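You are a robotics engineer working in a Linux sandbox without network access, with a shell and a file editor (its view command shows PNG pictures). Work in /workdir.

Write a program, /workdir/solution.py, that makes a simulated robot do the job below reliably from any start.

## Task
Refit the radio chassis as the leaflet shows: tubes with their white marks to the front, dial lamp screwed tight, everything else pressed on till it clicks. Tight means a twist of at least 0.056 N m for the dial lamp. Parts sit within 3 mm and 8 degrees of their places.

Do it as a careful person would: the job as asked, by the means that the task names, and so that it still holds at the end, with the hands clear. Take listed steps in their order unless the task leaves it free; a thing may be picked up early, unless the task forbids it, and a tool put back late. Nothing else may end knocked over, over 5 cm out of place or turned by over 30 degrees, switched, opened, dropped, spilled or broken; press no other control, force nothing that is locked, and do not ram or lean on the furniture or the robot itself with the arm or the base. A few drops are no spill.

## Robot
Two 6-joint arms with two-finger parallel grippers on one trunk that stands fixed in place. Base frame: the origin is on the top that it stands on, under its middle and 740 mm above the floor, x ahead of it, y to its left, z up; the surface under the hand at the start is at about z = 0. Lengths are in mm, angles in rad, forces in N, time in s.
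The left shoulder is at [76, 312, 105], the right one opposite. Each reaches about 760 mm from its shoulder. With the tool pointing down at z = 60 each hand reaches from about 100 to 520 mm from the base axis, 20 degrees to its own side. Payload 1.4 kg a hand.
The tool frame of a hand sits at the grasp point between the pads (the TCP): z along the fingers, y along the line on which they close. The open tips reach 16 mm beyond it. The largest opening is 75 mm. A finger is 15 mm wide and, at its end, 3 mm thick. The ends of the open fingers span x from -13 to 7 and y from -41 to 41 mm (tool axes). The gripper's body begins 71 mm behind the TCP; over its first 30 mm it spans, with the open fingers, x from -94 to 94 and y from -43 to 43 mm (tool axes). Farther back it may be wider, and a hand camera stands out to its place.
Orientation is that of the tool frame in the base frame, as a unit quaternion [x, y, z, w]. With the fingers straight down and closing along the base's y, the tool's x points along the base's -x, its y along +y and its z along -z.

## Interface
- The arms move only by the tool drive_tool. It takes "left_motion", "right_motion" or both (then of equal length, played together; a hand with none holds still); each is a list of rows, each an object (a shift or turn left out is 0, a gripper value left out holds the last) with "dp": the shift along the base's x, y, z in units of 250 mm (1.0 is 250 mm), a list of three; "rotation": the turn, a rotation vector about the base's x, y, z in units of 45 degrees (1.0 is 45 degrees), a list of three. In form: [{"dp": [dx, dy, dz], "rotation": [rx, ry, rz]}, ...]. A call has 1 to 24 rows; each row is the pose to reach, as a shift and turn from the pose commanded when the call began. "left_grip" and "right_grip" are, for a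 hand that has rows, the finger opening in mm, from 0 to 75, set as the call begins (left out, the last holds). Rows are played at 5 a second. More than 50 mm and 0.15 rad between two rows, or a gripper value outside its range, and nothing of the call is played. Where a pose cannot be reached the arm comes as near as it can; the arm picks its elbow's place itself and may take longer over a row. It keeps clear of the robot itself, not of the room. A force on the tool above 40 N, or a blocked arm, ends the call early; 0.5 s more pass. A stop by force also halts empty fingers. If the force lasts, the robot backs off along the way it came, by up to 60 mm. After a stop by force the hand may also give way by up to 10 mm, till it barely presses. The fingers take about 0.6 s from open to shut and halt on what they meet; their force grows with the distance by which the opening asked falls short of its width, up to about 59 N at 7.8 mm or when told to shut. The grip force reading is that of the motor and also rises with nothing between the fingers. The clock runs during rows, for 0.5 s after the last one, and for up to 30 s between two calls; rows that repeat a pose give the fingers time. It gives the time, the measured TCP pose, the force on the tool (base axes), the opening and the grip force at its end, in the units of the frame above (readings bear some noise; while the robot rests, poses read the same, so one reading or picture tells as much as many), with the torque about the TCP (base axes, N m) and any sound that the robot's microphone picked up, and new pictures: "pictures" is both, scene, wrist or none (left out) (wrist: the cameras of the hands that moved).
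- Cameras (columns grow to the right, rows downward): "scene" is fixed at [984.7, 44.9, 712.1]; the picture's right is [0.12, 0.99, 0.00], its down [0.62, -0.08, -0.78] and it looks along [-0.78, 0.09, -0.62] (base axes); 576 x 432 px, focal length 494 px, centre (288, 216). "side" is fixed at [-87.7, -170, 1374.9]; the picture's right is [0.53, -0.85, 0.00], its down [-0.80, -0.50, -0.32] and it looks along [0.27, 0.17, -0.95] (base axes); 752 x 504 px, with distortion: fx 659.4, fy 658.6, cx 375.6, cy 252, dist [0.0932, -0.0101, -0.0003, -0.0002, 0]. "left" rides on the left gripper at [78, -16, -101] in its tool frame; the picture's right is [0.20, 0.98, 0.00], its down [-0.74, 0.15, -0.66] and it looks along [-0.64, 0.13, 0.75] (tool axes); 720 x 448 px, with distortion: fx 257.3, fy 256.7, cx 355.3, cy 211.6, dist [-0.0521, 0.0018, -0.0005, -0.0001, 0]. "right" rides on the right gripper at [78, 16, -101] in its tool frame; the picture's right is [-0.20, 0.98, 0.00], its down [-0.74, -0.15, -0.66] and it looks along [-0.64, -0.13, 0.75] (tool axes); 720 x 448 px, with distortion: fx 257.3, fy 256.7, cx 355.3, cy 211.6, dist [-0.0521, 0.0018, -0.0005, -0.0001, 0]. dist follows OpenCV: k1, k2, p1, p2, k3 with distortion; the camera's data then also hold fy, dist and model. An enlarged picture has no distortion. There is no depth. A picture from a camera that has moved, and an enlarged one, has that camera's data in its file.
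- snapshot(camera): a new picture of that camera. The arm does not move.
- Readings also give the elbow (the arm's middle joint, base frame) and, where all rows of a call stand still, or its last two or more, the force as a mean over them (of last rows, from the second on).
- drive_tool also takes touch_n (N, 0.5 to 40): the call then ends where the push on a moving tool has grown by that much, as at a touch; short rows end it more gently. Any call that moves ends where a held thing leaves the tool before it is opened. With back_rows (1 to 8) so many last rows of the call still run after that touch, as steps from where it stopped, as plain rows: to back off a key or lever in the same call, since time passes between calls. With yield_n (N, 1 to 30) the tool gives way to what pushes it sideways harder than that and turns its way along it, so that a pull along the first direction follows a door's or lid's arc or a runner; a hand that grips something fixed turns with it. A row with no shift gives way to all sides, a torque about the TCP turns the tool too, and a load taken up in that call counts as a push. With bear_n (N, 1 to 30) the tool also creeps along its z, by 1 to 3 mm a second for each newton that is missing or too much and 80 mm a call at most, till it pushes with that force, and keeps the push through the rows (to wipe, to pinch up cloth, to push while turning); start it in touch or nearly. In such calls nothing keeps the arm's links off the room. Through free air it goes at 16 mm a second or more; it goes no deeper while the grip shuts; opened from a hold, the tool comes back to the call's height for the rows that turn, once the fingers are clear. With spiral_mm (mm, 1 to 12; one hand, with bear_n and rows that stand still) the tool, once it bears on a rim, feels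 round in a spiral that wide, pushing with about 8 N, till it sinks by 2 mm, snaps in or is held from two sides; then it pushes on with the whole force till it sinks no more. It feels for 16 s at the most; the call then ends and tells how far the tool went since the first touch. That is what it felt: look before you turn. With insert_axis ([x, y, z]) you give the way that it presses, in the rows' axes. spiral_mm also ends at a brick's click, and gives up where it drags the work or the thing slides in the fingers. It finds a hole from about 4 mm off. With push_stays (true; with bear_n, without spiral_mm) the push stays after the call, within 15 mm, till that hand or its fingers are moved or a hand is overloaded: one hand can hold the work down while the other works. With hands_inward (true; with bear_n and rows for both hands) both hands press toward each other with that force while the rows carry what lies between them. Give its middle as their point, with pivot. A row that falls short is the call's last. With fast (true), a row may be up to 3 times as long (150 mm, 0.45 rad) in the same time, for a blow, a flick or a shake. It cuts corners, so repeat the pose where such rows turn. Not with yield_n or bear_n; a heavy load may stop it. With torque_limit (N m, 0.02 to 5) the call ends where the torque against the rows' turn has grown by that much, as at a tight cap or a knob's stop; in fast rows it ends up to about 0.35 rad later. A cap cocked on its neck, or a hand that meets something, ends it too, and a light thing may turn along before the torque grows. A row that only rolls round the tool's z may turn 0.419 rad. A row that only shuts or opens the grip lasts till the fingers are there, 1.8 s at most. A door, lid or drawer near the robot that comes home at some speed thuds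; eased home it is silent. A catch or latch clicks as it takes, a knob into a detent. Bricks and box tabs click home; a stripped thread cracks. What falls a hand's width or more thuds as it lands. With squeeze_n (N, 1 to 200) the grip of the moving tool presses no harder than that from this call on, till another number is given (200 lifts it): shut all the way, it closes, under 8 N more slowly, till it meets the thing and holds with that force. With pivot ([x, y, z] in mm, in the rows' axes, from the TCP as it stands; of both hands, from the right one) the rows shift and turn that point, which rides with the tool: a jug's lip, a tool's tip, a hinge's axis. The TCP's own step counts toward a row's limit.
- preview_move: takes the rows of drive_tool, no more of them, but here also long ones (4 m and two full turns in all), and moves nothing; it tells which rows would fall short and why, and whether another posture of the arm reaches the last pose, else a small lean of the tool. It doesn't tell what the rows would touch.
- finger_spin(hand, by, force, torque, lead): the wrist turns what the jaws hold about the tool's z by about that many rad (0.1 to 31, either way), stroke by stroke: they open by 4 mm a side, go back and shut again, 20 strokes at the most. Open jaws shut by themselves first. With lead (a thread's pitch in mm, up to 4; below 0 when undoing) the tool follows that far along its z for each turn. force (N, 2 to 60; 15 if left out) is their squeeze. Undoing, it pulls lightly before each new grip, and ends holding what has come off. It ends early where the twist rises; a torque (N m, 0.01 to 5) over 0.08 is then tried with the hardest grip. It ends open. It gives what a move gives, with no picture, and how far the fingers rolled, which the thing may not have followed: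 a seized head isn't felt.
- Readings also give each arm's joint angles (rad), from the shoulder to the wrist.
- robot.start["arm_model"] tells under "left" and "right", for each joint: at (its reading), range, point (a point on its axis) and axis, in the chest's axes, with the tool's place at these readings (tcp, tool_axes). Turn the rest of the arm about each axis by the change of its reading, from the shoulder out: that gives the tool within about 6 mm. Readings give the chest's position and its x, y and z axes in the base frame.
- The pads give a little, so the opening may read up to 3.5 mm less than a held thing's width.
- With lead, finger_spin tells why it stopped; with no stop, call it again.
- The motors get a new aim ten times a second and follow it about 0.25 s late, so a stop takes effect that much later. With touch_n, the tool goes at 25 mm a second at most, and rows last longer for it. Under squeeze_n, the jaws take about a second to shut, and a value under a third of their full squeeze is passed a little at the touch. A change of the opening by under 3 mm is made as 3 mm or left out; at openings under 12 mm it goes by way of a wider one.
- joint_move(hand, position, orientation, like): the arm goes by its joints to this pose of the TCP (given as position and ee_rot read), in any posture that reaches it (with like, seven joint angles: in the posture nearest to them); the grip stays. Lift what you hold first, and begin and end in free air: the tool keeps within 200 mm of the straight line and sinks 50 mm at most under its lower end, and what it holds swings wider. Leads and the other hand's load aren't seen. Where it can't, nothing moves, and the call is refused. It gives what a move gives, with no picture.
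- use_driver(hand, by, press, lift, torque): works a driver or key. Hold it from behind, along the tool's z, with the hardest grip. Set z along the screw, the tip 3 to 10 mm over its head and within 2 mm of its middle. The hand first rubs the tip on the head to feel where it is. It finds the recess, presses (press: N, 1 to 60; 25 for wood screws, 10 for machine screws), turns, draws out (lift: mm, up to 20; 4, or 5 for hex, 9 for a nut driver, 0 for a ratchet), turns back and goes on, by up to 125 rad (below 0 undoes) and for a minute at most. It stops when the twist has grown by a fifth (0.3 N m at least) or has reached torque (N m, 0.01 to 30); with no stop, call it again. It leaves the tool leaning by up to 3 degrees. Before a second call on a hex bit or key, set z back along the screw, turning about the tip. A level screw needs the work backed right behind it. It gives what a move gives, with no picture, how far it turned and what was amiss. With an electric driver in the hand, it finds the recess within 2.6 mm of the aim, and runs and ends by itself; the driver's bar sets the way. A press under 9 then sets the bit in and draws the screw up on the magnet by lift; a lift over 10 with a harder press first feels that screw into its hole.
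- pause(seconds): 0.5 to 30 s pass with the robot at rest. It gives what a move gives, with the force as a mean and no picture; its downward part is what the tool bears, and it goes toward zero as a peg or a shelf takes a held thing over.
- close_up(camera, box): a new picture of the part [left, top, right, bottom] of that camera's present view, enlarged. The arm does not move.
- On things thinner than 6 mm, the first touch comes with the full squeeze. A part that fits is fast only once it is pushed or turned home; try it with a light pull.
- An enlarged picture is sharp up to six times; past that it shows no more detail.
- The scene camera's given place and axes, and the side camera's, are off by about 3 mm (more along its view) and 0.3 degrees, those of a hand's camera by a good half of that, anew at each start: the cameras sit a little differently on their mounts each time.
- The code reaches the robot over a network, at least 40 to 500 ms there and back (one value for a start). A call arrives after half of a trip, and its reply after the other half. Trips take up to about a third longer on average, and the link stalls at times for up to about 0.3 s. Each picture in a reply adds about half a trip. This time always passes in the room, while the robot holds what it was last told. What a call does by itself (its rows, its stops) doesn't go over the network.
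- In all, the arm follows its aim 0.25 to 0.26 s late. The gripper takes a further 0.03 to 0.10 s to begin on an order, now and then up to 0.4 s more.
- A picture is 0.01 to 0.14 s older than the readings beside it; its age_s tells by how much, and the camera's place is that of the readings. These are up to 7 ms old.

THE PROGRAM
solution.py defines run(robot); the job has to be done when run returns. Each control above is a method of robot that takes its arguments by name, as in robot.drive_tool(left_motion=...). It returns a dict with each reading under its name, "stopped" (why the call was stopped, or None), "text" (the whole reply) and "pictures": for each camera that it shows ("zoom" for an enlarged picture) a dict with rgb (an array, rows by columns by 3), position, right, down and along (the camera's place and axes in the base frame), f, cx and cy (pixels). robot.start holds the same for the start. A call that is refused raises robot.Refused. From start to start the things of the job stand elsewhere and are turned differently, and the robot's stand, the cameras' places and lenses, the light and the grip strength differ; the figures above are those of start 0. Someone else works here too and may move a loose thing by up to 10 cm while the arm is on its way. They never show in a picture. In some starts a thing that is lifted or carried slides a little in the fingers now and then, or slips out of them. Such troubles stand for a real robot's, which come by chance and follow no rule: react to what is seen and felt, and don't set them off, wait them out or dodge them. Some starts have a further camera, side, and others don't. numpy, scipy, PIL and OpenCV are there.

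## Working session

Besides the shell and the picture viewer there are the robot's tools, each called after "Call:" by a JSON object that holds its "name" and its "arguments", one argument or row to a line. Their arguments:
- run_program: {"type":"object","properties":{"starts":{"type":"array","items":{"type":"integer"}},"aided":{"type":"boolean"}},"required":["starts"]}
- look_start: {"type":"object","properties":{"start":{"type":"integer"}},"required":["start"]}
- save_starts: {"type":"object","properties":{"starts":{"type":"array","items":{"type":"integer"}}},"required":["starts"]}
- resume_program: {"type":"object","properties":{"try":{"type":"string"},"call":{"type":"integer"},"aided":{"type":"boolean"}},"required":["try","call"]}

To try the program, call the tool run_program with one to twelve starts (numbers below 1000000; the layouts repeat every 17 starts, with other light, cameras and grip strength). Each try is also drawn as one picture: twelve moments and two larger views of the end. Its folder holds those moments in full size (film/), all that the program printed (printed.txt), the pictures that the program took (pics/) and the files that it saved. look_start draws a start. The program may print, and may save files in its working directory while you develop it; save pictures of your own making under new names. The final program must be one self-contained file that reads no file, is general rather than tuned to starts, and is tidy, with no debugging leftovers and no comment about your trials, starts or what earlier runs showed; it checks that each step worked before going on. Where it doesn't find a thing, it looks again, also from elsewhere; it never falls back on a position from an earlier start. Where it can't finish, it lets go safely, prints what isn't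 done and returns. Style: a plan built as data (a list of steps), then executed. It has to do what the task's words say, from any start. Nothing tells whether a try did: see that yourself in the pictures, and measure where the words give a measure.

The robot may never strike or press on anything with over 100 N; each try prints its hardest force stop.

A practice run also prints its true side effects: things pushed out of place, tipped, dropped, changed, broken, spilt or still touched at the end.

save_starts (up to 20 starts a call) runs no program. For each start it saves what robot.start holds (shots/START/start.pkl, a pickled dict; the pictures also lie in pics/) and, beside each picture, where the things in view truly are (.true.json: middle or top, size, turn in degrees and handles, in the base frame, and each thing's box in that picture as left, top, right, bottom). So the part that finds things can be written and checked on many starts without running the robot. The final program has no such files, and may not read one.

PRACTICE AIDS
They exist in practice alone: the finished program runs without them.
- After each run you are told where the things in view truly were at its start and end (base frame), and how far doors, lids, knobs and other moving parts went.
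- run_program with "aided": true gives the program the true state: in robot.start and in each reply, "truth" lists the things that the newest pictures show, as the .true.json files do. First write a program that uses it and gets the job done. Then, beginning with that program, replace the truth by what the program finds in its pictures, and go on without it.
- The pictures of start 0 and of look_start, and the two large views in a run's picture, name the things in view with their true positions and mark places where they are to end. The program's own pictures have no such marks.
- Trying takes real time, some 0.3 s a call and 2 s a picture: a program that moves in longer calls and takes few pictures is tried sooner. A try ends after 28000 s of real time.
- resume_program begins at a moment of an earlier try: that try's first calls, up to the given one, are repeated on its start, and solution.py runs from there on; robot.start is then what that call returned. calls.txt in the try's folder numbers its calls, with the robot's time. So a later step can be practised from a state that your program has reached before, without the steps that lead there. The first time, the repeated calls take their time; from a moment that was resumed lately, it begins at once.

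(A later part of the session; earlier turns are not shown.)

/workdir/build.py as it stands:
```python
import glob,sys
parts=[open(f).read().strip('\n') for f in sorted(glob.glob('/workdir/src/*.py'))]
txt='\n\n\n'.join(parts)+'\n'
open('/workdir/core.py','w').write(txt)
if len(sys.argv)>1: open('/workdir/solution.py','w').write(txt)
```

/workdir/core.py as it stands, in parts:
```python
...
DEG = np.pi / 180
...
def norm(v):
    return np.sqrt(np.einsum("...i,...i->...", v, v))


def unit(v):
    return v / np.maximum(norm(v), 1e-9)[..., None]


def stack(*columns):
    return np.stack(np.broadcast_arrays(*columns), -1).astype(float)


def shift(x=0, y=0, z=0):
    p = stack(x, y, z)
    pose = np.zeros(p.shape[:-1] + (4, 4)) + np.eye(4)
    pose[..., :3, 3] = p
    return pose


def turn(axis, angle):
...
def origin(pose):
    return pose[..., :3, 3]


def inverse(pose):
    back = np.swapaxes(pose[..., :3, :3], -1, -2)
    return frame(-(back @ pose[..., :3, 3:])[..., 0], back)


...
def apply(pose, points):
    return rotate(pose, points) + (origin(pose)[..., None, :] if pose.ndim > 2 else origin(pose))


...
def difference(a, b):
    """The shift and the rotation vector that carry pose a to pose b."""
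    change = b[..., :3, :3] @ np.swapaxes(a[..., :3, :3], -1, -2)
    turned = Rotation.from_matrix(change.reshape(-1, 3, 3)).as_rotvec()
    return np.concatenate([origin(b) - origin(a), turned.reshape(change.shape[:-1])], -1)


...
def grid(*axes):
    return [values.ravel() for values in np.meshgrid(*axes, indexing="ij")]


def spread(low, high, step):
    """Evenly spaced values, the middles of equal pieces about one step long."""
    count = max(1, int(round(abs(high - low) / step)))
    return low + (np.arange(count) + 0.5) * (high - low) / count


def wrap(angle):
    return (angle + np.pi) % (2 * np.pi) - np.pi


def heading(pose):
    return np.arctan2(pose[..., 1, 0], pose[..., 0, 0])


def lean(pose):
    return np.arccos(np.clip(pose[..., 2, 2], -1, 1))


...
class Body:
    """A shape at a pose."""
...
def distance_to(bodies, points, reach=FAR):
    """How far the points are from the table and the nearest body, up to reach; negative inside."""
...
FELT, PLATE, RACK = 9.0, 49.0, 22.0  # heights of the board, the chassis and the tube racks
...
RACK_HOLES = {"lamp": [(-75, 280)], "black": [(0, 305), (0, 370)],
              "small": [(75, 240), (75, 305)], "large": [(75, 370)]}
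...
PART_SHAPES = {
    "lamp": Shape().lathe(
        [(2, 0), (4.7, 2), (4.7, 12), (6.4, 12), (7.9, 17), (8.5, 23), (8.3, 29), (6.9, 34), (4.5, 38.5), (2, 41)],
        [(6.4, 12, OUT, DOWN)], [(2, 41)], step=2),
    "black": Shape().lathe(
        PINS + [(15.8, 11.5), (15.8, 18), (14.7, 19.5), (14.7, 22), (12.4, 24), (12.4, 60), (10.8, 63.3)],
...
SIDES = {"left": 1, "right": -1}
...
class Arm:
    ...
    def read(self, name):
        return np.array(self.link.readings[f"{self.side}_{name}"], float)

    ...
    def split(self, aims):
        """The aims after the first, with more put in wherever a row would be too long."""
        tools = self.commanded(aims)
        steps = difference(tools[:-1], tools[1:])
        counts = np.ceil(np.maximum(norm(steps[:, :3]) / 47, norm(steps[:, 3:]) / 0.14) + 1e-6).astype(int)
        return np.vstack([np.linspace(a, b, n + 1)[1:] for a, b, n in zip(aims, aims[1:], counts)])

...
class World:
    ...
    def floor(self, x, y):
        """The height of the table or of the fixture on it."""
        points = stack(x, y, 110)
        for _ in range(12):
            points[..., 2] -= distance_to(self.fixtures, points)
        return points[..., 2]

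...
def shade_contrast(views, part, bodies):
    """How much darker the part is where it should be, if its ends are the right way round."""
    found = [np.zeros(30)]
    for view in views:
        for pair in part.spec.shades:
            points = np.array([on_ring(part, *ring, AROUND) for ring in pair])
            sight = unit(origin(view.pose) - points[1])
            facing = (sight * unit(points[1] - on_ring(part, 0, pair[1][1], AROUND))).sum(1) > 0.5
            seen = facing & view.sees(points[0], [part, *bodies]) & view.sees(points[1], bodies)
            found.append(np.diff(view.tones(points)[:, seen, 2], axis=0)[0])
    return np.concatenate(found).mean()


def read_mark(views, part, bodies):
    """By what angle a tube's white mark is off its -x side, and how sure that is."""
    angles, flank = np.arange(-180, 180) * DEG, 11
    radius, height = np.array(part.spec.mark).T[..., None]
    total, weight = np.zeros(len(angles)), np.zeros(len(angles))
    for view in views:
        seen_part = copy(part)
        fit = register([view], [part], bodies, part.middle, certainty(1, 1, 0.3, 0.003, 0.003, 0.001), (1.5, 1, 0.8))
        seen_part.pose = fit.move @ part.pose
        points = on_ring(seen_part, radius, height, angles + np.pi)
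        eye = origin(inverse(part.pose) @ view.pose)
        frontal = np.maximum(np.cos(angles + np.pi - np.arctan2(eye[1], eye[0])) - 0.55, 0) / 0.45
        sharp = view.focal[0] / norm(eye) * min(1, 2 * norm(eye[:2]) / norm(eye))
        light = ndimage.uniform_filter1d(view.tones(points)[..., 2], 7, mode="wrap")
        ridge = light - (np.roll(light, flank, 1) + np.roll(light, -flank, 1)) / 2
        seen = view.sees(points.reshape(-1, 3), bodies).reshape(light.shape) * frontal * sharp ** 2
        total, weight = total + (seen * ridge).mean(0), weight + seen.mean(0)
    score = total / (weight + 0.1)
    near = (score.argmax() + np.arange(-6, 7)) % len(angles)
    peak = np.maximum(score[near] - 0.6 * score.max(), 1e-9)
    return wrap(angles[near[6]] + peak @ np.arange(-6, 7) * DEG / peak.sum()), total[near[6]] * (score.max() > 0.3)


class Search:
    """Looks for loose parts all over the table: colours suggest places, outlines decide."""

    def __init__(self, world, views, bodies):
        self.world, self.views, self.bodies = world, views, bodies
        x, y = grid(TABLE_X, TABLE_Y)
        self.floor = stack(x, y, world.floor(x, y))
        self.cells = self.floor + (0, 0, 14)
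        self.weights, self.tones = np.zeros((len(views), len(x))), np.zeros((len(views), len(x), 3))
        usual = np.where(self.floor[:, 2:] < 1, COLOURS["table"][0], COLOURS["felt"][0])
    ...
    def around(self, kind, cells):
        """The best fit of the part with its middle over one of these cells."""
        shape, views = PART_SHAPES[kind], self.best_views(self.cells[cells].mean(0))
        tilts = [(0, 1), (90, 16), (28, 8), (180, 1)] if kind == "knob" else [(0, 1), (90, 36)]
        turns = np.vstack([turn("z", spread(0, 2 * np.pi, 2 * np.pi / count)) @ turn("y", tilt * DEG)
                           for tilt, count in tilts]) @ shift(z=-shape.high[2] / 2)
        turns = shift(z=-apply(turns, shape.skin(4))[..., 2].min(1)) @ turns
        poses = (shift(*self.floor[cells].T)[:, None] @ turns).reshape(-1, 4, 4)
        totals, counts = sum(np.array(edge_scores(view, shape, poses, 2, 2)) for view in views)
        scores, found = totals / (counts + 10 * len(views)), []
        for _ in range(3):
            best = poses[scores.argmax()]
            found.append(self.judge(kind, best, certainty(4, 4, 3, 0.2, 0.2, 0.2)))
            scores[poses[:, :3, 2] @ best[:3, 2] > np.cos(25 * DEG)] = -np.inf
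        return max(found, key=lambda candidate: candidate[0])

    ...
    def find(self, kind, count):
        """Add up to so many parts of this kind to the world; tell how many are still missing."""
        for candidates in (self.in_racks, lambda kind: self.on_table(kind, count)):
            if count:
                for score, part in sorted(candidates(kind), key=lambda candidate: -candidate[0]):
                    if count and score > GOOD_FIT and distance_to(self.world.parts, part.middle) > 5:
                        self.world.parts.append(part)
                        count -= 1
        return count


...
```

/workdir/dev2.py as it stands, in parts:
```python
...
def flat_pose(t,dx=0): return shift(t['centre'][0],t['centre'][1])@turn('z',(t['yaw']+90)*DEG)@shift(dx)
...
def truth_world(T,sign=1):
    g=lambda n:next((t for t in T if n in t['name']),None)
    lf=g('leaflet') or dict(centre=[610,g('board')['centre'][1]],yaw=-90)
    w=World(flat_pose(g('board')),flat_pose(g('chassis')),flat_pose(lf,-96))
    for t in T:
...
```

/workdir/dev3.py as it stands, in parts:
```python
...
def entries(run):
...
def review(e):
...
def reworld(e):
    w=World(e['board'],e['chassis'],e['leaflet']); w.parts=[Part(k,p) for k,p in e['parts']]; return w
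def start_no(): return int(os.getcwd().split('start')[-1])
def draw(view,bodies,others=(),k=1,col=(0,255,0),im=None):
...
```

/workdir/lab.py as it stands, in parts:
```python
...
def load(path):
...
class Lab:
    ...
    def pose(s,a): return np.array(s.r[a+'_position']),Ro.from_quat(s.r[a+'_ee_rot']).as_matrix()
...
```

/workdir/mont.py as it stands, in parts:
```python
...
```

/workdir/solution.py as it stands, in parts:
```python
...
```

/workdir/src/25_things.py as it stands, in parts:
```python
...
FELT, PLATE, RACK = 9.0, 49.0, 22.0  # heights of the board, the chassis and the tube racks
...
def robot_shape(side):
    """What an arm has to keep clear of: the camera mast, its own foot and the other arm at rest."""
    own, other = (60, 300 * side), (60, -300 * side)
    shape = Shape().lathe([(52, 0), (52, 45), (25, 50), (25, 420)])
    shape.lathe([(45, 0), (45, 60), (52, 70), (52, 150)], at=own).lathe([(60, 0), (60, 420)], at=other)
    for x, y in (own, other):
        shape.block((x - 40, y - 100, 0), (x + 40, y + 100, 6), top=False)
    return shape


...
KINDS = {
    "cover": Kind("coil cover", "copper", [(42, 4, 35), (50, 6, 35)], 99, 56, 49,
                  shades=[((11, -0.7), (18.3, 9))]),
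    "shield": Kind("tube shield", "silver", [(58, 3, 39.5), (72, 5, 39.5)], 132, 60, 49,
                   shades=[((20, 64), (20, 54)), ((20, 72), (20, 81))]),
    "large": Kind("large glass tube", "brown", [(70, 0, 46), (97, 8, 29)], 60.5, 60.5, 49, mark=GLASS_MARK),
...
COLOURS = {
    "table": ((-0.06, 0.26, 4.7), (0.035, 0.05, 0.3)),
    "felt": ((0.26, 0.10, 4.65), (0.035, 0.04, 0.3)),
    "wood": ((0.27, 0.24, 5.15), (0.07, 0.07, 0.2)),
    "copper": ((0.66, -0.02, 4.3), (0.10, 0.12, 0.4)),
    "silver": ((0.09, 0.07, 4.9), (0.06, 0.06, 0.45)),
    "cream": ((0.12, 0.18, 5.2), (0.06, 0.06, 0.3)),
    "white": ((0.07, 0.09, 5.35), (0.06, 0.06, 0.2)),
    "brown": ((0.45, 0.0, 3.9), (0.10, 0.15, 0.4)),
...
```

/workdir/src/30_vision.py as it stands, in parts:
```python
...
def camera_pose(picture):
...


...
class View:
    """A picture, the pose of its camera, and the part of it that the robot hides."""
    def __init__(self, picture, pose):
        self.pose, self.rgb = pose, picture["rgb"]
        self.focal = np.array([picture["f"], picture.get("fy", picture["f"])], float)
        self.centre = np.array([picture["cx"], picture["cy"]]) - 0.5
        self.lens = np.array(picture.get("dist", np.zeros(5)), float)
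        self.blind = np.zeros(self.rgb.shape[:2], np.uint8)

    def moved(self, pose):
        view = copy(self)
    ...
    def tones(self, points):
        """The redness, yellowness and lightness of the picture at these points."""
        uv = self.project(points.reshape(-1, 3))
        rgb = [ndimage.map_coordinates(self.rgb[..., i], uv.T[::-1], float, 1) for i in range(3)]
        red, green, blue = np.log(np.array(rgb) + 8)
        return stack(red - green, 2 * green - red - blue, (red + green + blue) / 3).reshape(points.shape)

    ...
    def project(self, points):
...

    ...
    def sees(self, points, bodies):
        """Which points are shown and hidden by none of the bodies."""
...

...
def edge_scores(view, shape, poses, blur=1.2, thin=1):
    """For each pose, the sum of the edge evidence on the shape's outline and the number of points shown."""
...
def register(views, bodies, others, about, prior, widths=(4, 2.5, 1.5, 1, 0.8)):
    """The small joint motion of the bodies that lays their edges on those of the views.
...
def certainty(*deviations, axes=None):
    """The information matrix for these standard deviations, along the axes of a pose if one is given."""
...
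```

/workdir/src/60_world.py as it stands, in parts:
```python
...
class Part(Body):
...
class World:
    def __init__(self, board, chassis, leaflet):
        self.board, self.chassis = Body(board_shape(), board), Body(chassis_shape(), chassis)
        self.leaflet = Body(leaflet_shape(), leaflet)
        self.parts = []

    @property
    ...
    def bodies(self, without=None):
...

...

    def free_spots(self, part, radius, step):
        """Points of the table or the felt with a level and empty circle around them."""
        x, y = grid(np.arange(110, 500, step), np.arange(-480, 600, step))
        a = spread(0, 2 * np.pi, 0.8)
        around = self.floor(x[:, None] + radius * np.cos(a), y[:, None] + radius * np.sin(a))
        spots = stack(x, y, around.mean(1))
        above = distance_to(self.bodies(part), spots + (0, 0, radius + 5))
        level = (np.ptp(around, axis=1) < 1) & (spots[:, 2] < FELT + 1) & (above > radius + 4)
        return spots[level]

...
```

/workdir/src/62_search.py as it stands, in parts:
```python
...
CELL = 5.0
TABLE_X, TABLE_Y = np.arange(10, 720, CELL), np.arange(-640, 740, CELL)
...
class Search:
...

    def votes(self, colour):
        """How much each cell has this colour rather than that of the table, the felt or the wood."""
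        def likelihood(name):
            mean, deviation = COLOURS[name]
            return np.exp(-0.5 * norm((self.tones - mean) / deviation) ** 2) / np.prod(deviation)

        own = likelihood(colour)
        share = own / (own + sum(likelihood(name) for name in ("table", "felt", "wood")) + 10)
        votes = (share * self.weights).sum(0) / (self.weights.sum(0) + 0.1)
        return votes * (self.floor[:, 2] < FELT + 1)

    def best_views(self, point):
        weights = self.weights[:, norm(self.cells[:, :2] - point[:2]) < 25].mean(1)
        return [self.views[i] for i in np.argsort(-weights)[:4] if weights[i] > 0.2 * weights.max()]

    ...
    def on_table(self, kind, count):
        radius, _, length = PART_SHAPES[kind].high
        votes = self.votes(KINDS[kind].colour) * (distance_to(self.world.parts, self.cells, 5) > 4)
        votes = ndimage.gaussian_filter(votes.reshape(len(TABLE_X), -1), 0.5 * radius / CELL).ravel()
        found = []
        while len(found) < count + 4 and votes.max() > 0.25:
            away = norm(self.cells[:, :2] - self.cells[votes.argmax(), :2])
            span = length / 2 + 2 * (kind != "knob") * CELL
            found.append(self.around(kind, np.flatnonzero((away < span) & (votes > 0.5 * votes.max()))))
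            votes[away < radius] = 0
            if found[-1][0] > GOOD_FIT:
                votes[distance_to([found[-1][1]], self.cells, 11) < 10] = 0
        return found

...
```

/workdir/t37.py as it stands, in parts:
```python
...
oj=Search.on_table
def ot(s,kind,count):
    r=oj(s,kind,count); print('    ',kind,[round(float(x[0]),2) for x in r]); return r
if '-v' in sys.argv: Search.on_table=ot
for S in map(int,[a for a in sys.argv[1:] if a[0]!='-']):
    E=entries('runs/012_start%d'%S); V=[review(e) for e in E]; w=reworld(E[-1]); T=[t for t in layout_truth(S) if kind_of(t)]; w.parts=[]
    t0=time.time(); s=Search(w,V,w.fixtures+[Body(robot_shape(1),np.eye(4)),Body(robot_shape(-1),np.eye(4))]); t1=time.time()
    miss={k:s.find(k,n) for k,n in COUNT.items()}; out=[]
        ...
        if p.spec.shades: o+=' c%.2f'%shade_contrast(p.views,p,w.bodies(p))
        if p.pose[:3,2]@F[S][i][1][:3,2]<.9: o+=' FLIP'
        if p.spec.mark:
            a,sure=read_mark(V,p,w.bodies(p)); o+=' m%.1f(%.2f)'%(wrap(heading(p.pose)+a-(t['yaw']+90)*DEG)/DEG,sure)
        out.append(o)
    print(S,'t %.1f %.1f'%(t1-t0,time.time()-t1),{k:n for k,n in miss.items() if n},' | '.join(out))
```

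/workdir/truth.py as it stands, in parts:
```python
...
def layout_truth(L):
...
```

```bash
cd /workdir; python3 - <<'E'
s=open('src/25_things.py').read()
s=s.replace('"copper": ((0.66, -0.02, 4.3), (0.10, 0.12, 0.4))','"copper": ((0.66, -0.01, 4.4), (0.11, 0.10, 0.45))')
s=s.replace('"silver": ((0.09, 0.07, 4.9), (0.06, 0.06, 0.45))','"silver": ((0.09, 0.05, 4.95), (0.06, 0.055, 0.42))')
s=s.replace('"cream": ((0.12, 0.18, 5.2), (0.06, 0.06, 0.3))','"cream": ((0.06, 0.15, 5.35), (0.08, 0.075, 0.25))')
s=s.replace('"white": ((0.07, 0.09, 5.35), (0.06, 0.06, 0.2))','"white": ((0.05, 0.07, 5.3), (0.07, 0.07, 0.22))')
open('src/25_things.py','w').write(s)
s=open('src/62_search.py').read()
a=s.index('    def votes(self'); b=s.index('    def best_views')
s=s[:a]+'''    def votes(self, colour, radius):
        """How well each cell suits the middle of a patch of this colour on the table, the felt or the wood."""
        def likelihood(name):
            mean, deviation = COLOURS[name]
            return np.exp(-0.5 * norm((self.tones - mean) / deviation) ** 2) / np.prod(deviation)

        def blurred(values, width):
            return ndimage.gaussian_filter(values.reshape(len(TABLE_X), -1), width / CELL).ravel()

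        own, plain = likelihood(colour), sum(likelihood(name) for name in ("table", "felt", "wood"))
        free = (self.floor[:, 2] < FELT + 1) & (distance_to(self.bodies + self.world.parts, self.cells, 5) > 4)
        weights = free * self.weights / (self.weights.sum(0) + 0.1)
        own, plain = ((share / (own + plain + 10) * weights).sum(0) for share in (own, plain))
        surround = blurred(plain, 2.5 * radius) / (blurred(weights.sum(0), 2.5 * radius) + 0.02)
        return blurred(own, 0.5 * radius) * np.clip(3 * surround - 0.9, 0, 1)

'''+s[b:]
s=s.replace('''        votes = self.votes(KINDS[kind].colour) * (distance_to(self.world.parts, self.cells, 5) > 4)
        votes = ndimage.gaussian_filter(votes.reshape(len(TABLE_X), -1), 0.5 * radius / CELL).ravel()
        found = []
''','''        votes, found = self.votes(KINDS[kind].colour, radius), []
''')
open('src/62_search.py','w').write(s)
s=open('src/25_things.py').read()
s=s.replace('(x + 40, y + 100, 6), top=False','(x + 40, y + 100, 10), top=False'); open('src/25_things.py','w').write(s)
s=open('dev3.py').read()
s=s.replace("def start_no():","""def survey_world(S):
    E=entries('runs/012_start%d'%S); w=reworld(E[-1]); lf=[t for e in E for t in e['truth'] if 'leaflet' in t['name']]
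    if lf: w.leaflet.pose=flat_pose(lf[0],-96)
    w.parts=[]; return [review(e) for e in E],w
def start_no():""")
open('dev3.py','w').write(s)
s=open('t37.py').read()
s=s.replace("E=entries('runs/012_start%d'%S); V=[review(e) for e in E]; w=reworld(E[-1]);","V,w=survey_world(S);")
s=s.replace("def ot(s,kind,count):\n    r=oj(s,kind,count); print('    ',kind,[round(float(x[0]),2) for x in r])","def ot(s,kind,count):\n    r=oj(s,kind,count); print('  ',kind,[round(float(x[0]),2) for x in r],end='')")
s=s.replace("print(S,'t %.1f","print('\\n',S,'t %.1f").replace("        out.append(o)","        if not p.spec.mark: out.append(o)")
open('t37.py','w').write(s)
E
python3 build.py; export OMP_NUM_THREADS=1; (python3 t37.py 0 1 2 3 4 5 -v > a.txt 2>&1 & python3 t37.py 6 7 8 9 10 11 -v > b.txt 2>&1; wait); cat a.txt b.txt
```

```text
   cover [0.85, 0.83]   shield [0.69, 0.72, 0.27, 0.27, 0.26, 0.26]   lamp [0.42, 0.58, 0.84, 0.49, 0.4]   knob [0.77, 0.69, 0.31, 0.37, 0.39, 0.48, 0.41]
 0 t 0.9 10.4 {'knob': 1} co 2/-0 c0.98 | co 3/-1 c1.09 | sh 1/-1 c0.12 | sh 5/2 c0.10 | la 1/-3 c0.62 | kn 2/0 | kn 4/5
   cover [0.76, 0.8]   shield [0.69, 0.61, 0.34, 0.34, 0.33, 0.18]   knob [0.7, 0.71, 0.73, 0.52, 0.38, 0.46, 0.36]
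 1 t 0.8 7.7 {} co 1/-0 c0.87 | co 2/1 c0.09 | sh 2/-0 c0.06 | sh 5/5 c0.08 | la 2/0 c0.00 | kn 3/6 | kn 2/5 | kn 3/3
   cover [0.86, 0.84, 0.3]   shield [0.68, 0.67, 0.38, 0.37, 0.45, 0.48]   knob [0.72, 0.72, 0.66, 0.61, 0.59, 0.63, 0.41]
 2 t 0.7 6.9 {} co 3/-1 c0.56 | co 3/1 c0.89 | sh 4/1 c0.10 FLIP | sh 4/2 c0.10 | la 2/0 c0.00 | kn 4/3 | kn 9/4 | kn 4/3
   cover [0.84, 0.81, 0.31]   shield [0.6, 0.76, 0.28, 0.44, 0.45, 0.18]   knob [0.72, 0.73, 0.71, 0.41, 0.32, 0.36, 0.34]
 3 t 0.8 7.3 {} co 1/-1 c0.58 FLIP | co 2/-2 c0.16 FLIP | sh 1/1 c0.11 | sh 1/1 c0.10 | la 0/0 c0.00 | kn 1/1 | kn 1/3 | kn 1/-1
   cover [0.84, 0.79, 0.29, 0.29]   shield [0.65, 0.39, 0.78, 0.39, 0.39, 0.25]   knob [0.71, 0.74, 0.72, 0.48, 0.51, 0.48, 0.55]
 4 t 0.7 7.7 {} co 2/-1 c0.37 | co 1/-1 c1.02 | sh 1/-0 c0.09 FLIP | sh 1/1 c0.10 | la 1/0 c0.00 | kn 2/4 | kn 1/3 | kn 1/4
   cover [0.81, 0.77]   shield [0.79, 0.81, 0.27, 0.27, 0.37, 0.3]   lamp [0.44, 0.47, 0.44, 0.41, 0.41]   knob [0.66, 0.68, 0.59, 0.4, 0.57, 0.58, 0.35]
 5 t 0.7 10.0 {'lamp': 1} co 1/-0 c0.11 | co 1/-1 c0.11 | sh 1/0 c0.15 | sh 1/-0 c0.15 | kn 4/160 FLIP | kn 1/-0 | kn 261/99 FLIP
   cover [0.7, 0.85]   shield [0.76, 0.77, 0.24, 0.49, 0.31, 0.4]   knob [0.64, 0.71, 0.75, 0.51, 0.51, 0.62, 0.48]
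 6 t 0.8 7.8 {} co 1/-2 c0.45 | co 2/-4 c0.20 FLIP | sh 1/1 c0.12 | sh 1/1 c0.10 | la 1/0 c0.00 | kn 1/2 | kn 5/6 | kn 1/3
   cover [0.83, 0.76, 0.28]   shield [0.74, 0.62, 0.44, 0.44, 0.4, 0.43]   lamp [0.41, 0.41, 0.39, 0.41, 0.43]   knob [0.7, 0.74, 0.74, 0.59, 0.32, 0.45, 0.48]
 7 t 0.7 9.7 {'lamp': 1} co 1/-1 c0.81 | co 1/1 c0.00 FLIP | sh 1/-0 c0.10 | sh 2/4 c0.11 | kn 7/4 | kn 1/3 | kn 10/131 FLIP
   cover [0.78, 0.87]   shield [0.72, 0.72, 0.28, 0.26, 0.31, 0.29]   knob [0.72, 0.6, 0.56, 0.73, 0.55, 0.51, 0.33]
 8 t 0.8 7.9 {} co 1/0 c0.70 | co 1/-0 c0.06 | sh 0/0 c0.08 | sh 1/0 c0.09 | la 1/0 c0.00 | kn 1/-13 | kn 1/7 | kn 253/97 FLIP
   cover [0.77, 0.7, 0.29]   shield [0.7, 0.69, 0.33, 0.16, 0.3, 0.25]   knob [0.65, 0.69, 0.71, 0.32, 0.51, 0.4, 0.34]
 9 t 0.8 8.0 {} co 1/-0 c0.26 FLIP | co 5/-5 c0.33 FLIP | sh 0/0 c0.11 FLIP | sh 1/1 c0.09 | la 1/0 c0.00 | kn 2/2 | kn 2/4 | kn 2/-7
   cover [0.87, 0.85, 0.36, 0.35, 0.24]   shield [0.69, 0.75, 0.36, 0.37, 0.37, 0.36]   lamp [0.45, 0.79, 0.46, 0.42, 0.45]   knob [0.75, 0.73, 0.74, 0.48, 0.47, 0.44, 0.52]
 10 t 0.7 10.5 {} co 0/-1 c0.83 | co 1/0 c0.73 | sh 0/1 c0.12 | sh 2/1 c0.09 | la 3/-6 c0.98 | kn 1/2 | kn 2/2 | kn 6/149 FLIP
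   cover [0.73, 0.81, 0.34]   shield [0.71, 0.64, 0.3, 0.47, 0.47, 0.19]   lamp [0.41, 0.43, 0.41, 0.4, 0.43]   knob [0.66, 0.63, 0.73, 0.56, 0.63, 0.63, 0.31]
 11 t 0.7 9.8 {'lamp': 1} co 3/-1 c0.26 | co 3/-3 c0.32 FLIP | sh 2/1 c0.10 | sh 1/0 c0.08 FLIP | kn 2/4 | kn 3/6 | kn 247/99 FLIP
```

```bash
cd /workdir; cat > src/62_search.py <<'E'
# ---------------------------------------------------------------- finding parts in pictures

CELL = 5.0
TABLE_X, TABLE_Y = np.arange(10, 720, CELL), np.arange(-640, 740, CELL)
GOOD_FIT = 0.48
AROUND = spread(0, 2 * np.pi, 3 * DEG)


def colour_shares(tones, colour):
    """How likely the tones are of this colour, and how likely of the table, the felt or the wood."""
    def likelihood(name):
        mean, deviation = COLOURS[name]
        return np.exp(-0.5 * norm((tones - mean) / deviation) ** 2) / np.prod(deviation)

    own, plain = likelihood(colour), sum(likelihood(name) for name in ("table", "felt", "wood"))
    return own / (own + plain + 10), plain / (own + plain + 10)


def on_ring(part, radius, height, angles):
    points = stack(radius * np.cos(angles), radius * np.sin(angles), height)
    return apply(part.pose, points.reshape(-1, 3)).reshape(points.shape)


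def colour_contrast(views, part, bodies):
    """How much more of the part's colour lies inside its outline than just outside."""
    inside, outside = [np.zeros(10)], [np.zeros(10)]
    skin = apply(part.pose, part.shape.skin(4))
    for view in views:
        corners = skin[cv2.convexHull(np.float32(view.project(skin)), returnPoints=False)[:, 0]]
        spokes = np.linspace(corners, np.roll(corners, 1, 0), 3, endpoint=False).reshape(-1, 3) - part.middle
        for found, spoke in ((inside, 0.3 * spokes), (inside, 0.8 * spokes), (outside, spokes + 3.5 * unit(spokes))):
            points = part.middle + spoke
            found.append(colour_shares(view.tones(points[view.sees(points, bodies)]), part.spec.colour)[0])
    return np.concatenate(inside).mean() - np.concatenate(outside).mean()


def shade_contrast(views, part, bodies):
    """How much darker the part is where it should be, if its ends are the right way round."""
    found = [np.zeros(30)]
    for view in views:
        for pair in part.spec.shades:
            points = np.array([on_ring(part, *ring, AROUND) for ring in pair])
            sight = unit(origin(view.pose) - points[1])
            facing = (sight * unit(points[1] - on_ring(part, 0, pair[1][1], AROUND))).sum(1) > 0.5
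            seen = facing & view.sees(points[0], [part, *bodies]) & view.sees(points[1], bodies)
            found.append(np.diff(view.tones(points)[:, seen, 2], axis=0)[0])
    return np.concatenate(found).mean()


def read_mark(views, part, bodies):
    """By what angle a tube's white mark is off its -x side, and how sure that is."""
    angles, flank = np.arange(-180, 180) * DEG, 11
    radius, height = np.array(part.spec.mark).T[..., None]
    total, weight = np.zeros(len(angles)), np.zeros(len(angles))
    for view in views:
        fit = register([view], [part], bodies, part.middle, certainty(1, 1, 0.3, 0.003, 0.003, 0.001), (1.5, 1, 0.8))
        points = on_ring(Body(part.shape, fit.move @ part.pose), radius, height, angles + np.pi)
        eye = origin(inverse(part.pose) @ view.pose)
        frontal = np.maximum(np.cos(angles + np.pi - np.arctan2(eye[1], eye[0])) - 0.55, 0) / 0.45
        sharp = view.focal[0] / norm(eye) * min(1, 2 * norm(eye[:2]) / norm(eye))
        light = ndimage.uniform_filter1d(view.tones(points)[..., 2], 7, mode="wrap")
        ridge = light - (np.roll(light, flank, 1) + np.roll(light, -flank, 1)) / 2
        seen = view.sees(points.reshape(-1, 3), bodies).reshape(light.shape) * frontal * sharp ** 2
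        total, weight = total + (seen * ridge).mean(0), weight + seen.mean(0)
    score = total / (weight + 0.1)
    near = (score.argmax() + np.arange(-6, 7)) % len(angles)
    peak = np.maximum(score[near] - 0.6 * score.max(), 1e-9)
    return wrap(angles[near[6]] + peak @ np.arange(-6, 7) * DEG / peak.sum()), total[near[6]] * (score.max() > 0.3)


class Search:
    """Looks for loose parts all over the table: colours suggest places, outlines decide."""

    def __init__(self, world, views):
        self.world, self.views = world, views
        x, y = grid(TABLE_X, TABLE_Y)
        self.floor = stack(x, y, world.floor(x, y))
        self.cells = self.floor + (0, 0, 14)
        self.weights, self.tones = np.zeros((len(views), len(x))), np.zeros((len(views), len(x), 3))
        usual = np.where(self.floor[:, 2:] < 1, COLOURS["table"][0], COLOURS["felt"][0])
        for view, weight, tones in zip(views, self.weights, self.tones):
            away = norm(self.cells - origin(view.pose))
            seen = (away < 560) & (self.floor[:, 2] < PLATE + 2)
            seen[seen] = view.sees(self.cells[seen], world.bodies() + world.robot)
            plain = seen & (self.floor[:, 2] < FELT + 1)
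            if plain.sum() > 300:
                cast = view.cast + np.median(view.tones(self.cells[plain]) - usual[plain], 0)
                view.cast = cast.clip((-0.1, -0.1, -0.5), (0.1, 0.1, 0.5))
            weight[seen], tones[seen] = (300 / np.maximum(away[seen], 180)) ** 3, view.tones(self.cells[seen])

    def votes(self, colour, radius):
        """How well each cell suits the middle of a patch of this colour with plain surroundings."""
        def blurred(values, width):
            return ndimage.gaussian_filter(values.reshape(len(TABLE_X), -1), width / CELL).ravel()

        free = distance_to(self.world.bodies() + self.world.robot, self.cells, 6) > 5
        weights = free * (self.floor[:, 2] < FELT + 1) * self.weights / (self.weights.sum(0) + 0.1)
        own, plain = ((share * weights).sum(0) for share in colour_shares(self.tones, colour))
        surround = blurred(plain, 2.5 * radius) / (blurred(weights.sum(0), 2.5 * radius) + 0.02)
        return blurred(own, 0.5 * radius) * np.clip(3 * surround - 0.9, 0, 1)

    def best_views(self, point):
        weights = self.weights[:, norm(self.cells[:, :2] - point[:2]) < 25].mean(1)
        return [self.views[i] for i in np.argsort(-weights)[:4] if weights[i] > 0.2 * weights.max()]

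    def judge(self, kind, pose):
        """Fit a part to the pictures from this pose on, and score the result."""
        part, others = Part(kind, pose), self.world.bodies() + self.world.robot
        part.views = self.best_views(part.middle)
        fit = register(part.views, [part], others, part.middle, self.world.freedom(part, 4), (4, 2.5, 1.5, 1))
        part.pose, support = fit.move @ pose, fit.quality * fit.count / (fit.count + 6)
        if support < GOOD_FIT:
            return 0, part
        colour, shade = colour_contrast(part.views, part, others), shade_contrast(part.views, part, others)
        return support + 0.4 * colour + 0.5 * np.clip(shade, -0.2, 0.2) + 0.03 * min(part.pose[2, 2], 0), part

    def in_racks(self, kind, count):
        holes = [self.world.board.pose @ shift(*at, 12) for at in RACK_HOLES.get(kind, [])]
        return [self.judge(kind, hole) for hole in holes if distance_to(self.world.parts, origin(hole) + (0, 0, 25)) > 5]

    def around(self, kind, cells):
        """The best fit of the part with its middle over one of these cells."""
        shape, views = PART_SHAPES[kind], self.best_views(self.cells[cells].mean(0))
        tilts = (0, 90, 180) if np.ptp(self.floor[cells, 2]) < 2 else (0, 28, 90, 180)
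        turns = np.vstack([turn("z", spread(0, 2 * np.pi, 14 / (1 + shape.high[2] * np.sin(tilt)))) @ turn("y", tilt)
                           for tilt in np.array(tilts) * DEG]) @ shift(z=-shape.high[2] / 2)
        turns = shift(z=-apply(turns, shape.skin(4))[..., 2].min(1)) @ turns
        poses = (shift(*self.floor[cells].T)[:, None] @ turns).reshape(-1, 4, 4)
        totals, counts = sum((np.array(edge_scores(view, shape, poses, 2, 2)) for view in views), np.zeros((2, 1)))
        scores, found = totals / (counts + 10 * len(views) + 1) + np.zeros(len(poses)), []
        for _ in range(4):
            best = poses[scores.argmax()]
            found.append(self.judge(kind, best))
            scores[poses[:, :3, 2] @ best[:3, 2] > np.cos(25 * DEG)] = -np.inf
        return max(found, key=lambda candidate: candidate[0])

    def on_table(self, kind, count):
        radius, _, length = PART_SHAPES[kind].high
        votes, found = self.votes(KINDS[kind].colour, radius), []
        for _ in range(count + 3):
            if votes.max() < 0.2:
                break
            away = norm(self.cells[:, :2] - self.cells[votes.argmax(), :2])
            score, part = self.around(kind, np.flatnonzero((away < length / 2 + 6) & (votes > 0.4 * votes.max())))
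            votes[(away < radius + 5) | (score > 0) & (distance_to([part], self.cells, 11) < 10)] = 0
            found += [(score, part)] * bool(score > GOOD_FIT + 0.15)
        return found

    def find(self, kind, count):
        """Add up to so many parts of this kind to the world; tell how many are still missing."""
        for candidates in (self.in_racks, self.on_table):
            for score, part in sorted(candidates(kind, count) if count else [], key=lambda found: -found[0]):
                if count and score and distance_to(self.world.parts, part.middle) > 5:
                    self.world.parts.append(part)
                    count -= 1
        return count
E
python3 - <<'E'
s=open('src/30_vision.py').read()
s=s.replace("        self.blind = np.zeros(self.rgb.shape[:2], np.uint8)\n","        self.blind = np.zeros(self.rgb.shape[:2], np.uint8)\n        self.cast = np.zeros(3)  # what the camera adds to every tone\n")
s=s.replace("(red + green + blue) / 3).reshape(points.shape)","(red + green + blue) / 3).reshape(points.shape) - self.cast")
open('src/30_vision.py','w').write(s)
s=open('src/60_world.py').read()
s=s.replace("        self.parts = []\n","        self.robot = [Body(robot_shape(side), np.eye(4)) for side in SIDES.values()]\n        self.parts = []\n")
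s=s.replace('''    def free_spots(''','''    def freedom(self, part, slack):
        """How closely the place where a part rests ties its pose, as an information matrix."""
        if lean(part.pose) < 6 * DEG:
            x, y, z = apply(part.pose, part.shape.skin(8)).T
            floor = self.floor(x, y)
            if np.ptp(floor) < 1 or floor.min() > z.min() + 5:
                return certainty(slack, slack, 0.3, 0.004, 0.004, 0.001)
        return certainty(slack, slack, 0.5 * slack, *[0.04 * slack] * 3)

    def free_spots(''')
open('src/60_world.py','w').write(s)
s=open('t37.py').read()
s=s.replace("Search(w,V,w.fixtures+[Body(robot_shape(1),np.eye(4)),Body(robot_shape(-1),np.eye(4))])","Search(w,V)").replace("o+=' FLIP'","o+=' FLIP'*(p.kind in('knob','lamp'))")
open('t37.py','w').write(s)
E
python3 build.py; export OMP_NUM_THREADS=1; (python3 t37.py 0 1 2 3 4 5 -v > a.txt 2>&1 & python3 t37.py 6 7 8 9 10 11 -v > b.txt 2>&1; wait); cat a.txt b.txt
```

```text
   cover [1.14, 1.12]   shield [1.04, 1.07]   lamp [1.17]   knob [1.07, 0.88]
 0 t 0.4 11.5 {'knob': 1} co 2/-0 c0.99 | co 3/-1 c1.09 | sh 1/-1 c0.12 | sh 5/2 c0.10 | la 1/-4 c0.62 | kn 1/0 | kn 5/75 FLIP
   cover [1.07, 1.07]   shield [1.04, 0.96]   knob [1.02, 1.03, 0.93, 0.72]
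 1 t 0.4 9.8 {} co 1/-0 c0.85 | co 2/1 c0.09 | sh 2/-0 c0.06 | sh 5/5 c0.08 | la 2/0 c0.00 | kn 2/0 | kn 2/0 | kn 3/0
   cover [1.18, 1.13]   shield [1.03, 1.03]   knob [1.01, 1.03, 0.89, 0.76, 0.73, 0.8]
 2 t 0.4 7.1 {} co 3/-1 c0.32 | co 3/1 c0.90 | sh 4/2 c0.10 | sh 4/1 c0.10 | la 2/0 c0.00 | kn 7/5 | kn 3/0 | kn 3/0
   cover [1.16, 1.04]   shield [0.95, 1.05]   knob [1.02, 1.06, 0.99, 0.7]
 3 t 0.4 8.8 {} co 1/-1 c0.59 | co 2/-2 c0.16 | sh 1/1 c0.11 | sh 1/1 c0.10 | la 1/0 c0.00 | kn 1/2 | kn 1/3 | kn 1/-1
   cover [1.13, 1.05]   shield [0.97, 1.12]   knob [1.04, 1.03, 1.03, 0.75, 0.65, 0.69]
 4 t 0.4 9.2 {} co 2/-1 c0.37 | co 1/-1 c1.02 | sh 1/-0 c0.09 | sh 1/1 c0.10 | la 1/0 c0.00 | kn 1/0 | kn 1/0 | kn 2/0
   cover [1.11, 1.02]   shield [1.08, 1.11]   knob [0.95, 0.84, 0.74, 0.75]
 5 t 0.4 10.6 {} co 1/-0 c0.11 | co 1/-1 c0.12 | sh 1/0 c0.15 | sh 1/-0 c0.15 | la 5/0 c0.00 | kn 1/-0 | kn 4/166 FLIP | kn 206/99 FLIP
   cover [1.05, 1.14]   shield [1.11, 1.09]   knob [0.85, 0.97, 1.0, 0.83]
 6 t 0.4 7.0 {} co 1/-2 c0.46 | co 2/-4 c0.20 | sh 1/1 c0.10 | sh 1/1 c0.12 | la 3/0 c0.00 | kn 1/1 | kn 1/0 | kn 3/11
   cover [1.1, 1.03]   shield [1.07, 0.98]   knob [1.02, 1.07, 0.98, 0.76]
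 7 t 0.4 9.7 {} co 1/-1 c0.81 | co 1/1 c0.00 | sh 1/-0 c0.10 | sh 1/0 c0.11 | la 5/0 c0.00 | kn 1/0 | kn 1/-3 FLIP | kn 1/0
   cover [1.11, 1.07]   shield [1.07, 1.01]   knob [0.96, 0.72, 0.66, 0.98, 0.66]
 8 t 0.4 8.3 {} co 1/-0 c0.06 | co 1/0 c0.70 | sh 0/0 c0.08 | sh 1/0 c0.09 | la 1/0 c0.00 | kn 12/9 FLIP | kn 1/0 | kn 252/95 FLIP
   cover [1.08, 1.01]   shield [1.0, 1.03]   knob [1.0, 1.02, 1.01, 0.66]
 9 t 0.4 10.5 {} co 1/-0 c0.26 | co 5/-5 c0.33 | sh 1/1 c0.09 | sh 0/0 c0.11 | la 1/0 c0.00 | kn 2/4 | kn 2/0 | kn 2/-5
   cover [1.21, 1.13]   shield [1.06, 1.09]   lamp [0.86, 1.11]   knob [1.06, 0.98, 1.02, 0.76]
 10 t 0.5 10.8 {} co 0/-1 c0.83 | co 1/0 c0.71 | sh 0/1 c0.12 | sh 2/1 c0.09 | la 10/-9 c0.63 FLIP | kn 1/0 | kn 1/0 | kn 2/-3
   cover [1.0, 1.08]   shield [0.93, 1.04]   lamp [1.15]   knob [0.93, 0.91, 1.0, 0.77, 0.87, 0.69]
 11 t 0.4 11.3 {} co 3/-1 c0.26 | co 3/-4 c0.32 | sh 2/1 c0.10 | sh 1/0 c0.08 | la 9/-5 c0.81 FLIP | kn 2/0 | kn 3/0 | kn 3/0
```

```bash
cd /workdir; cat > src/63_locate.py <<'E'
# ---------------------------------------------------------------- finding the board, the chassis and the leaflet


def flattened(pose):
    return shift(*origin(pose)[:2]) @ turn("z", heading(pose))


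def locate(views, shapes, guess, ranges, step):
    """The pose on the table, within these ranges of x, y and turn, at which the shapes' edges show best."""
    for blur, thin in ((3, 5), (1.5, 2)):
        x, y, yaw = grid(*[spread(-half, half, s) for half, s in zip(ranges, (step, step, step / 260))])
        poses = guess @ shift(x, y) @ turn("z", yaw)
        guess = poses[sum(edge_scores(view, shape, poses, blur, thin)[0] for view in views for shape in shapes).argmax()]
        ranges, step = (1.5 * step, 1.5 * step, 1.5 * step / 260), step / 3
    return guess


def settle(views, body, others, slack=5):
    """Fit a thing that stands on the table to the pictures."""
    fit = register(views, [body], others, origin(body.pose), certainty(slack, slack, 1, 0.002, 0.002, slack / 200))
    body.pose = flattened(fit.move @ body.pose)
    return fit


def locate_radio(view, world):
    """Find the board and the chassis in a fixed camera's picture; tell how well they fit."""
    board, chassis = world.board, world.chassis
    board.pose = locate([view], [board.shape, chassis.shape], shift(350, 0), (170, 350, 0.3), 10)
    settle([view], board, [])
    chassis.pose = locate([view], [chassis.shape], board.pose, (100, 110, 0.25), 7)
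    fit = register([view], [chassis], [], origin(view.pose), certainty(5, 5, 5, 0.006, 0.006, 0.006))
    view.pose = inverse(fit.move) @ view.pose
    return min(settle([view], chassis, []).quality, settle([view], board, [chassis]).quality)
E
python3 build.py
cat > t40.py <<'E'
from dev3 import *
import sys
D=sorted(glob.glob('shots/*'),key=lambda d:int(d.split('/')[-1]))[int(sys.argv[1])::2]
for d in D:
    S=int(d.split('/')[-1]); st=pickle.load(open(d+'/start.pkl','rb')); W=truth_world(layout_truth(S%17)); o='%6d'%S
    for cam in ('scene','side'):
        if cam not in st['pictures']: continue
        v=View(st['pictures'][cam],camera_pose(st['pictures'][cam])); w=World(np.eye(4),np.eye(4),np.eye(4)); t=time.time(); q=locate_radio(v,w)
        e=lambda a,b:'%4.0f %4.0f %4.1f'%(*difference(a.pose,b.pose)[:2],difference(a.pose,b.pose)[5]/DEG)
        o+=' | %s q%.2f t%.0f B %s C %s'%(cam,q,time.time()-t,e(W.board,w.board),e(W.chassis,w.chassis))
    print(o,flush=True)
E
export OMP_NUM_THREADS=1; (python3 t40.py 0 > a.txt 2>&1 & python3 t40.py 1 > b.txt 2>&1; wait); cat a.txt b.txt
```

```text
     0 | scene q0.73 t5 B   -1    6  0.3 C   -2    5  0.4 | side q0.66 t5 B    3    4  0.2 C    0    4  0.2
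     2 | scene q0.41 t5 B    8   -3 -1.0 C    8   -5 -0.7 | side q0.67 t5 B    3    1 -0.5 C    4    2 -0.4
     4 | scene q0.72 t5 B   -1   -1  0.3 C    0   -1  0.7 | side q0.63 t5 B   -2   -1 -0.3 C   -3   -2  0.2
     6 | scene q0.51 t5 B    3   -7 -0.2 C    4   -4 -0.7 | side q0.60 t5 B    3   -0 -0.3 C    2   -1 -0.1
     8 | scene q0.41 t5 B    1   -1  0.3 C    0   -2  0.4 | side q0.69 t5 B   -3   -1  0.0 C   -4   -1  0.1
    10 | scene q0.72 t5 B   -5   -4  0.1 C   -4   -4  0.3 | side q0.64 t5 B    1   -3 -0.3 C    0   -3 -0.2
    12 | scene q0.67 t5 B   -6    0  0.5 C   -6    0  0.6 | side q0.75 t5 B    2    1 -0.4 C    3    1 -0.5
    14 | scene q0.74 t5 B    7   -4 -0.1 C    7   -3  0.0 | side q0.60 t5 B    3    0  0.1 C    2   -0  0.2
    17 | scene q0.68 t5 B   -7   -5  0.0 C   -8   -4 -0.0 | side q0.68 t5 B    2    1  0.2 C   -0    1  0.2
   100 | scene q0.77 t5 B   -6   -3  0.3 C   -5   -3  0.4 | side q0.67 t5 B    3   -1 -0.2 C    2   -1 -0.1
   102 | scene q0.73 t5 B   -6    0  0.2 C   -6    1 -0.1 | side q0.67 t5 B   -0   -0  0.1 C   -2    0 -0.2
  1000 | scene q0.72 t5 B   -6   -0 -0.1 C   -5    1 -0.2 | side q0.64 t5 B   -0   -1 -0.0 C   -1   -1 -0.0
  1003 | scene q0.67 t5 B   -1  -22  0.5 C   -2  -19 -0.3 | side q0.70 t5 B   -4   -0  0.2 C   -5   -0 -0.3
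 54322 | scene q0.63 t5 B   -1   -4 -0.5 C   -2   -4 -0.5 | side q0.54 t5 B    6   -3  0.1 C    5   -3  0.1
 54324 | scene q0.73 t5 B   -1    0  0.2 C   -1    0  0.2 | side q0.68 t5 B   -1    1  0.2 C   -2    0  0.3
777778 | scene q0.58 t5 B    3   -3  0.1 C    4   -3  0.0 | side q0.56 t5 B    3    4  0.8 C    2    3  0.9
777780 | scene q0.58 t5 B   -1   -5  0.0 C   -0   -6 -0.3 | side q0.52 t5 B   -2    4  0.0 C   -2    3  0.0
     1 | scene q0.72 t5 B   -3   -4 -0.4 C   -2   -4 -0.3 | side q0.64 t5 B   -1   -3 -0.5 C   -1   -4 -0.6
     3 | scene q0.72 t5 B  -10   -7  0.3 C  -10   -7  0.2 | side q0.52 t5 B    3   -2  0.0 C    3   -1  0.0
     5 | scene q0.53 t5 B   -5   -3 -0.5 C   -6   -0 -0.6 | side q0.64 t5 B   -3   -6 -0.0 C   -3   -4  0.0
     7 | scene q0.55 t5 B    3   -1  0.1 C    2   -1  0.0 | side q0.57 t5 B    0   -2  0.3 C    0   -2  0.4
     9 | scene q0.63 t5 B   -1    2 -0.1 C   -3    1 -0.1 | side q0.65 t6 B   -0    2  0.4 C   -1    2  0.4
    11 | scene q0.61 t5 B   -9   -0  0.5 C   -8   -0  0.5 | side q0.61 t5 B    1    1  0.2 C    0    1  0.3
    13 | scene q0.59 t5 B   -8    5 -0.4 C   -9    3 -0.4 | side q0.49 t5 B    1    3 -0.1 C    1    3 -0.0
    16 | scene q0.62 t5 B   -1    2  0.1 C   -1    2  0.1 | side q0.62 t5 B    3   -2  0.2 C    2   -2  0.4
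    18 | scene q0.73 t5 B   14   -1 -0.4 C   15   -2 -0.4 | side q0.62 t5 B   -1    4 -0.2 C   -2    3 -0.3
   101 | scene q0.57 t5 B    3    4  0.5 C    1    7  0.5 | side q0.61 t5 B    3    2 -0.1 C    2    2  0.0
   103 | scene q0.73 t5 B    6    6 -0.6 C    6    6 -0.5 | side q0.62 t5 B    0   -2 -0.1 C   -1   -3 -0.1
  1002 | scene q0.57 t5 B    9   -3  0.3 C    8   -3  0.3 | side q0.60 t5 B   -2    1  0.3 C   -3    1  0.5
 54321 | scene q0.52 t5 B    2   -1 -0.2 C    1   -1 -0.4 | side q0.66 t5 B   -1    2 -0.2 C   -1    2 -0.2
 54323 | scene q0.46 t5 B    8    3 -0.1 C    8    1  0.4 | side q0.65 t5 B   10   -2  0.4 C   10   -3  0.4
777777 | scene q0.69 t5 B   -1    2 -0.1 C   -0    3 -0.1 | side q0.66 t5 B   -1    2  0.3 C   -2    1  0.4
777779 | scene q0.61 t5 B   -1   -8 -0.1 C   -2   -8  0.2 | side q0.77 t5 B   -0    1 -0.2 C   -0    2 -0.0
```

```bash
cd /workdir
grep -n -i -A12 "finger_spin\]" runs/014_start13/log.txt | grep -v "^.*left_\|right_" | cut -c1-420 | head -40; python3 - <<'E'
import pickle
L=pickle.load(open('/workdir/runs/014_start13/log.pkl','rb'))
for l in L:
    if l['control']=='finger_spin' or l['n'] in(L[-1]['n'],): print(l['n'],l['control'],{k:v for k,v in l['state'].items() if k in('left_position','left_joint angles','left_grip_width','stopped','heard','clock') or not k.startswith(('left','right','chest','truth'))})
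i=[l['n'] for l in L if l['control']=='finger_spin'][0]
print([ (l['n'],l['control'],l['state'].get('left_position'),l['state'].get('left_joint angles')) for l in L[i-5:i-1]])
L=pickle.load(open('/workdir/runs/013_start30/log.pkl','rb'))
print([(l['n'],l['state']['heard']) for l in L if l['state'].get('heard')])
E
```

```text
33:   [39 t114 finger_spin] fingers rolled: 4.835 | strokes: 4
34-]
--
58:   [42 t179 finger_spin] fingers rolled: 5.969 | strokes: 7 | stopped: the twist at the wrist rose to the torque asked for
59-[-0.01, -0.05, 0.03]
--
82:   [45 t193 finger_spin] fingers rolled: 0.0 | strokes: 2 | stopped: the twist at the wrist rose to the torque asked for
83-[-0.01, -0.02, -0.05]
39 finger_spin {'stopped': None, 'clock': 114.4, 'left_position': [339.9, 113.4, 93.3], 'left_grip_width': 74.7, 'left_joint angles': [0.609, 0.426, 0.0, 1.433, 1.286, 1.587, -0.093], 'fingers rolled': 4.835, 'strokes': 4}
42 finger_spin {'stopped': 'the twist at the wrist rose to the torque asked for', 'clock': 179.3, 'left_position': [340.5, 114.0, 78.9], 'left_grip_width': 46.1, 'left_joint angles': [0.567, 0.433, 0.0, 1.48, 1.234, 1.56, 0.103], 'fingers rolled': 5.969, 'strokes': 7}
45 finger_spin {'stopped': 'the twist at the wrist rose to the torque asked for', 'clock': 192.9, 'left_position': [340.2, 113.8, 78.9], 'left_grip_width': 26.5, 'left_joint angles': [0.579, 0.433, 0.0, 1.48, 1.234, 1.567, 0.033], 'fingers rolled': 0.0, 'strokes': 2}
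47 close_up {'stopped': None, '2.19 times; it has an f, cx and cy of its own': ''}
[(35, 'drive_tool', [340.4, 112.7, 94.9], [0.457, 0.234, 0.0, 1.682, 1.248, 1.566, 1.749]), (36, 'drive_tool', [339.3, 112.8, 91.9], [0.459, 0.216, 0.0, 1.716, 1.215, 1.567, 1.749]), (37, 'snapshot', None, None), (38, 'close_up', None, None)]
[(33, 'snap'), (58, 'snap'), (81, 'snap'), (109, 'snap'), (134, 'snap')]
```

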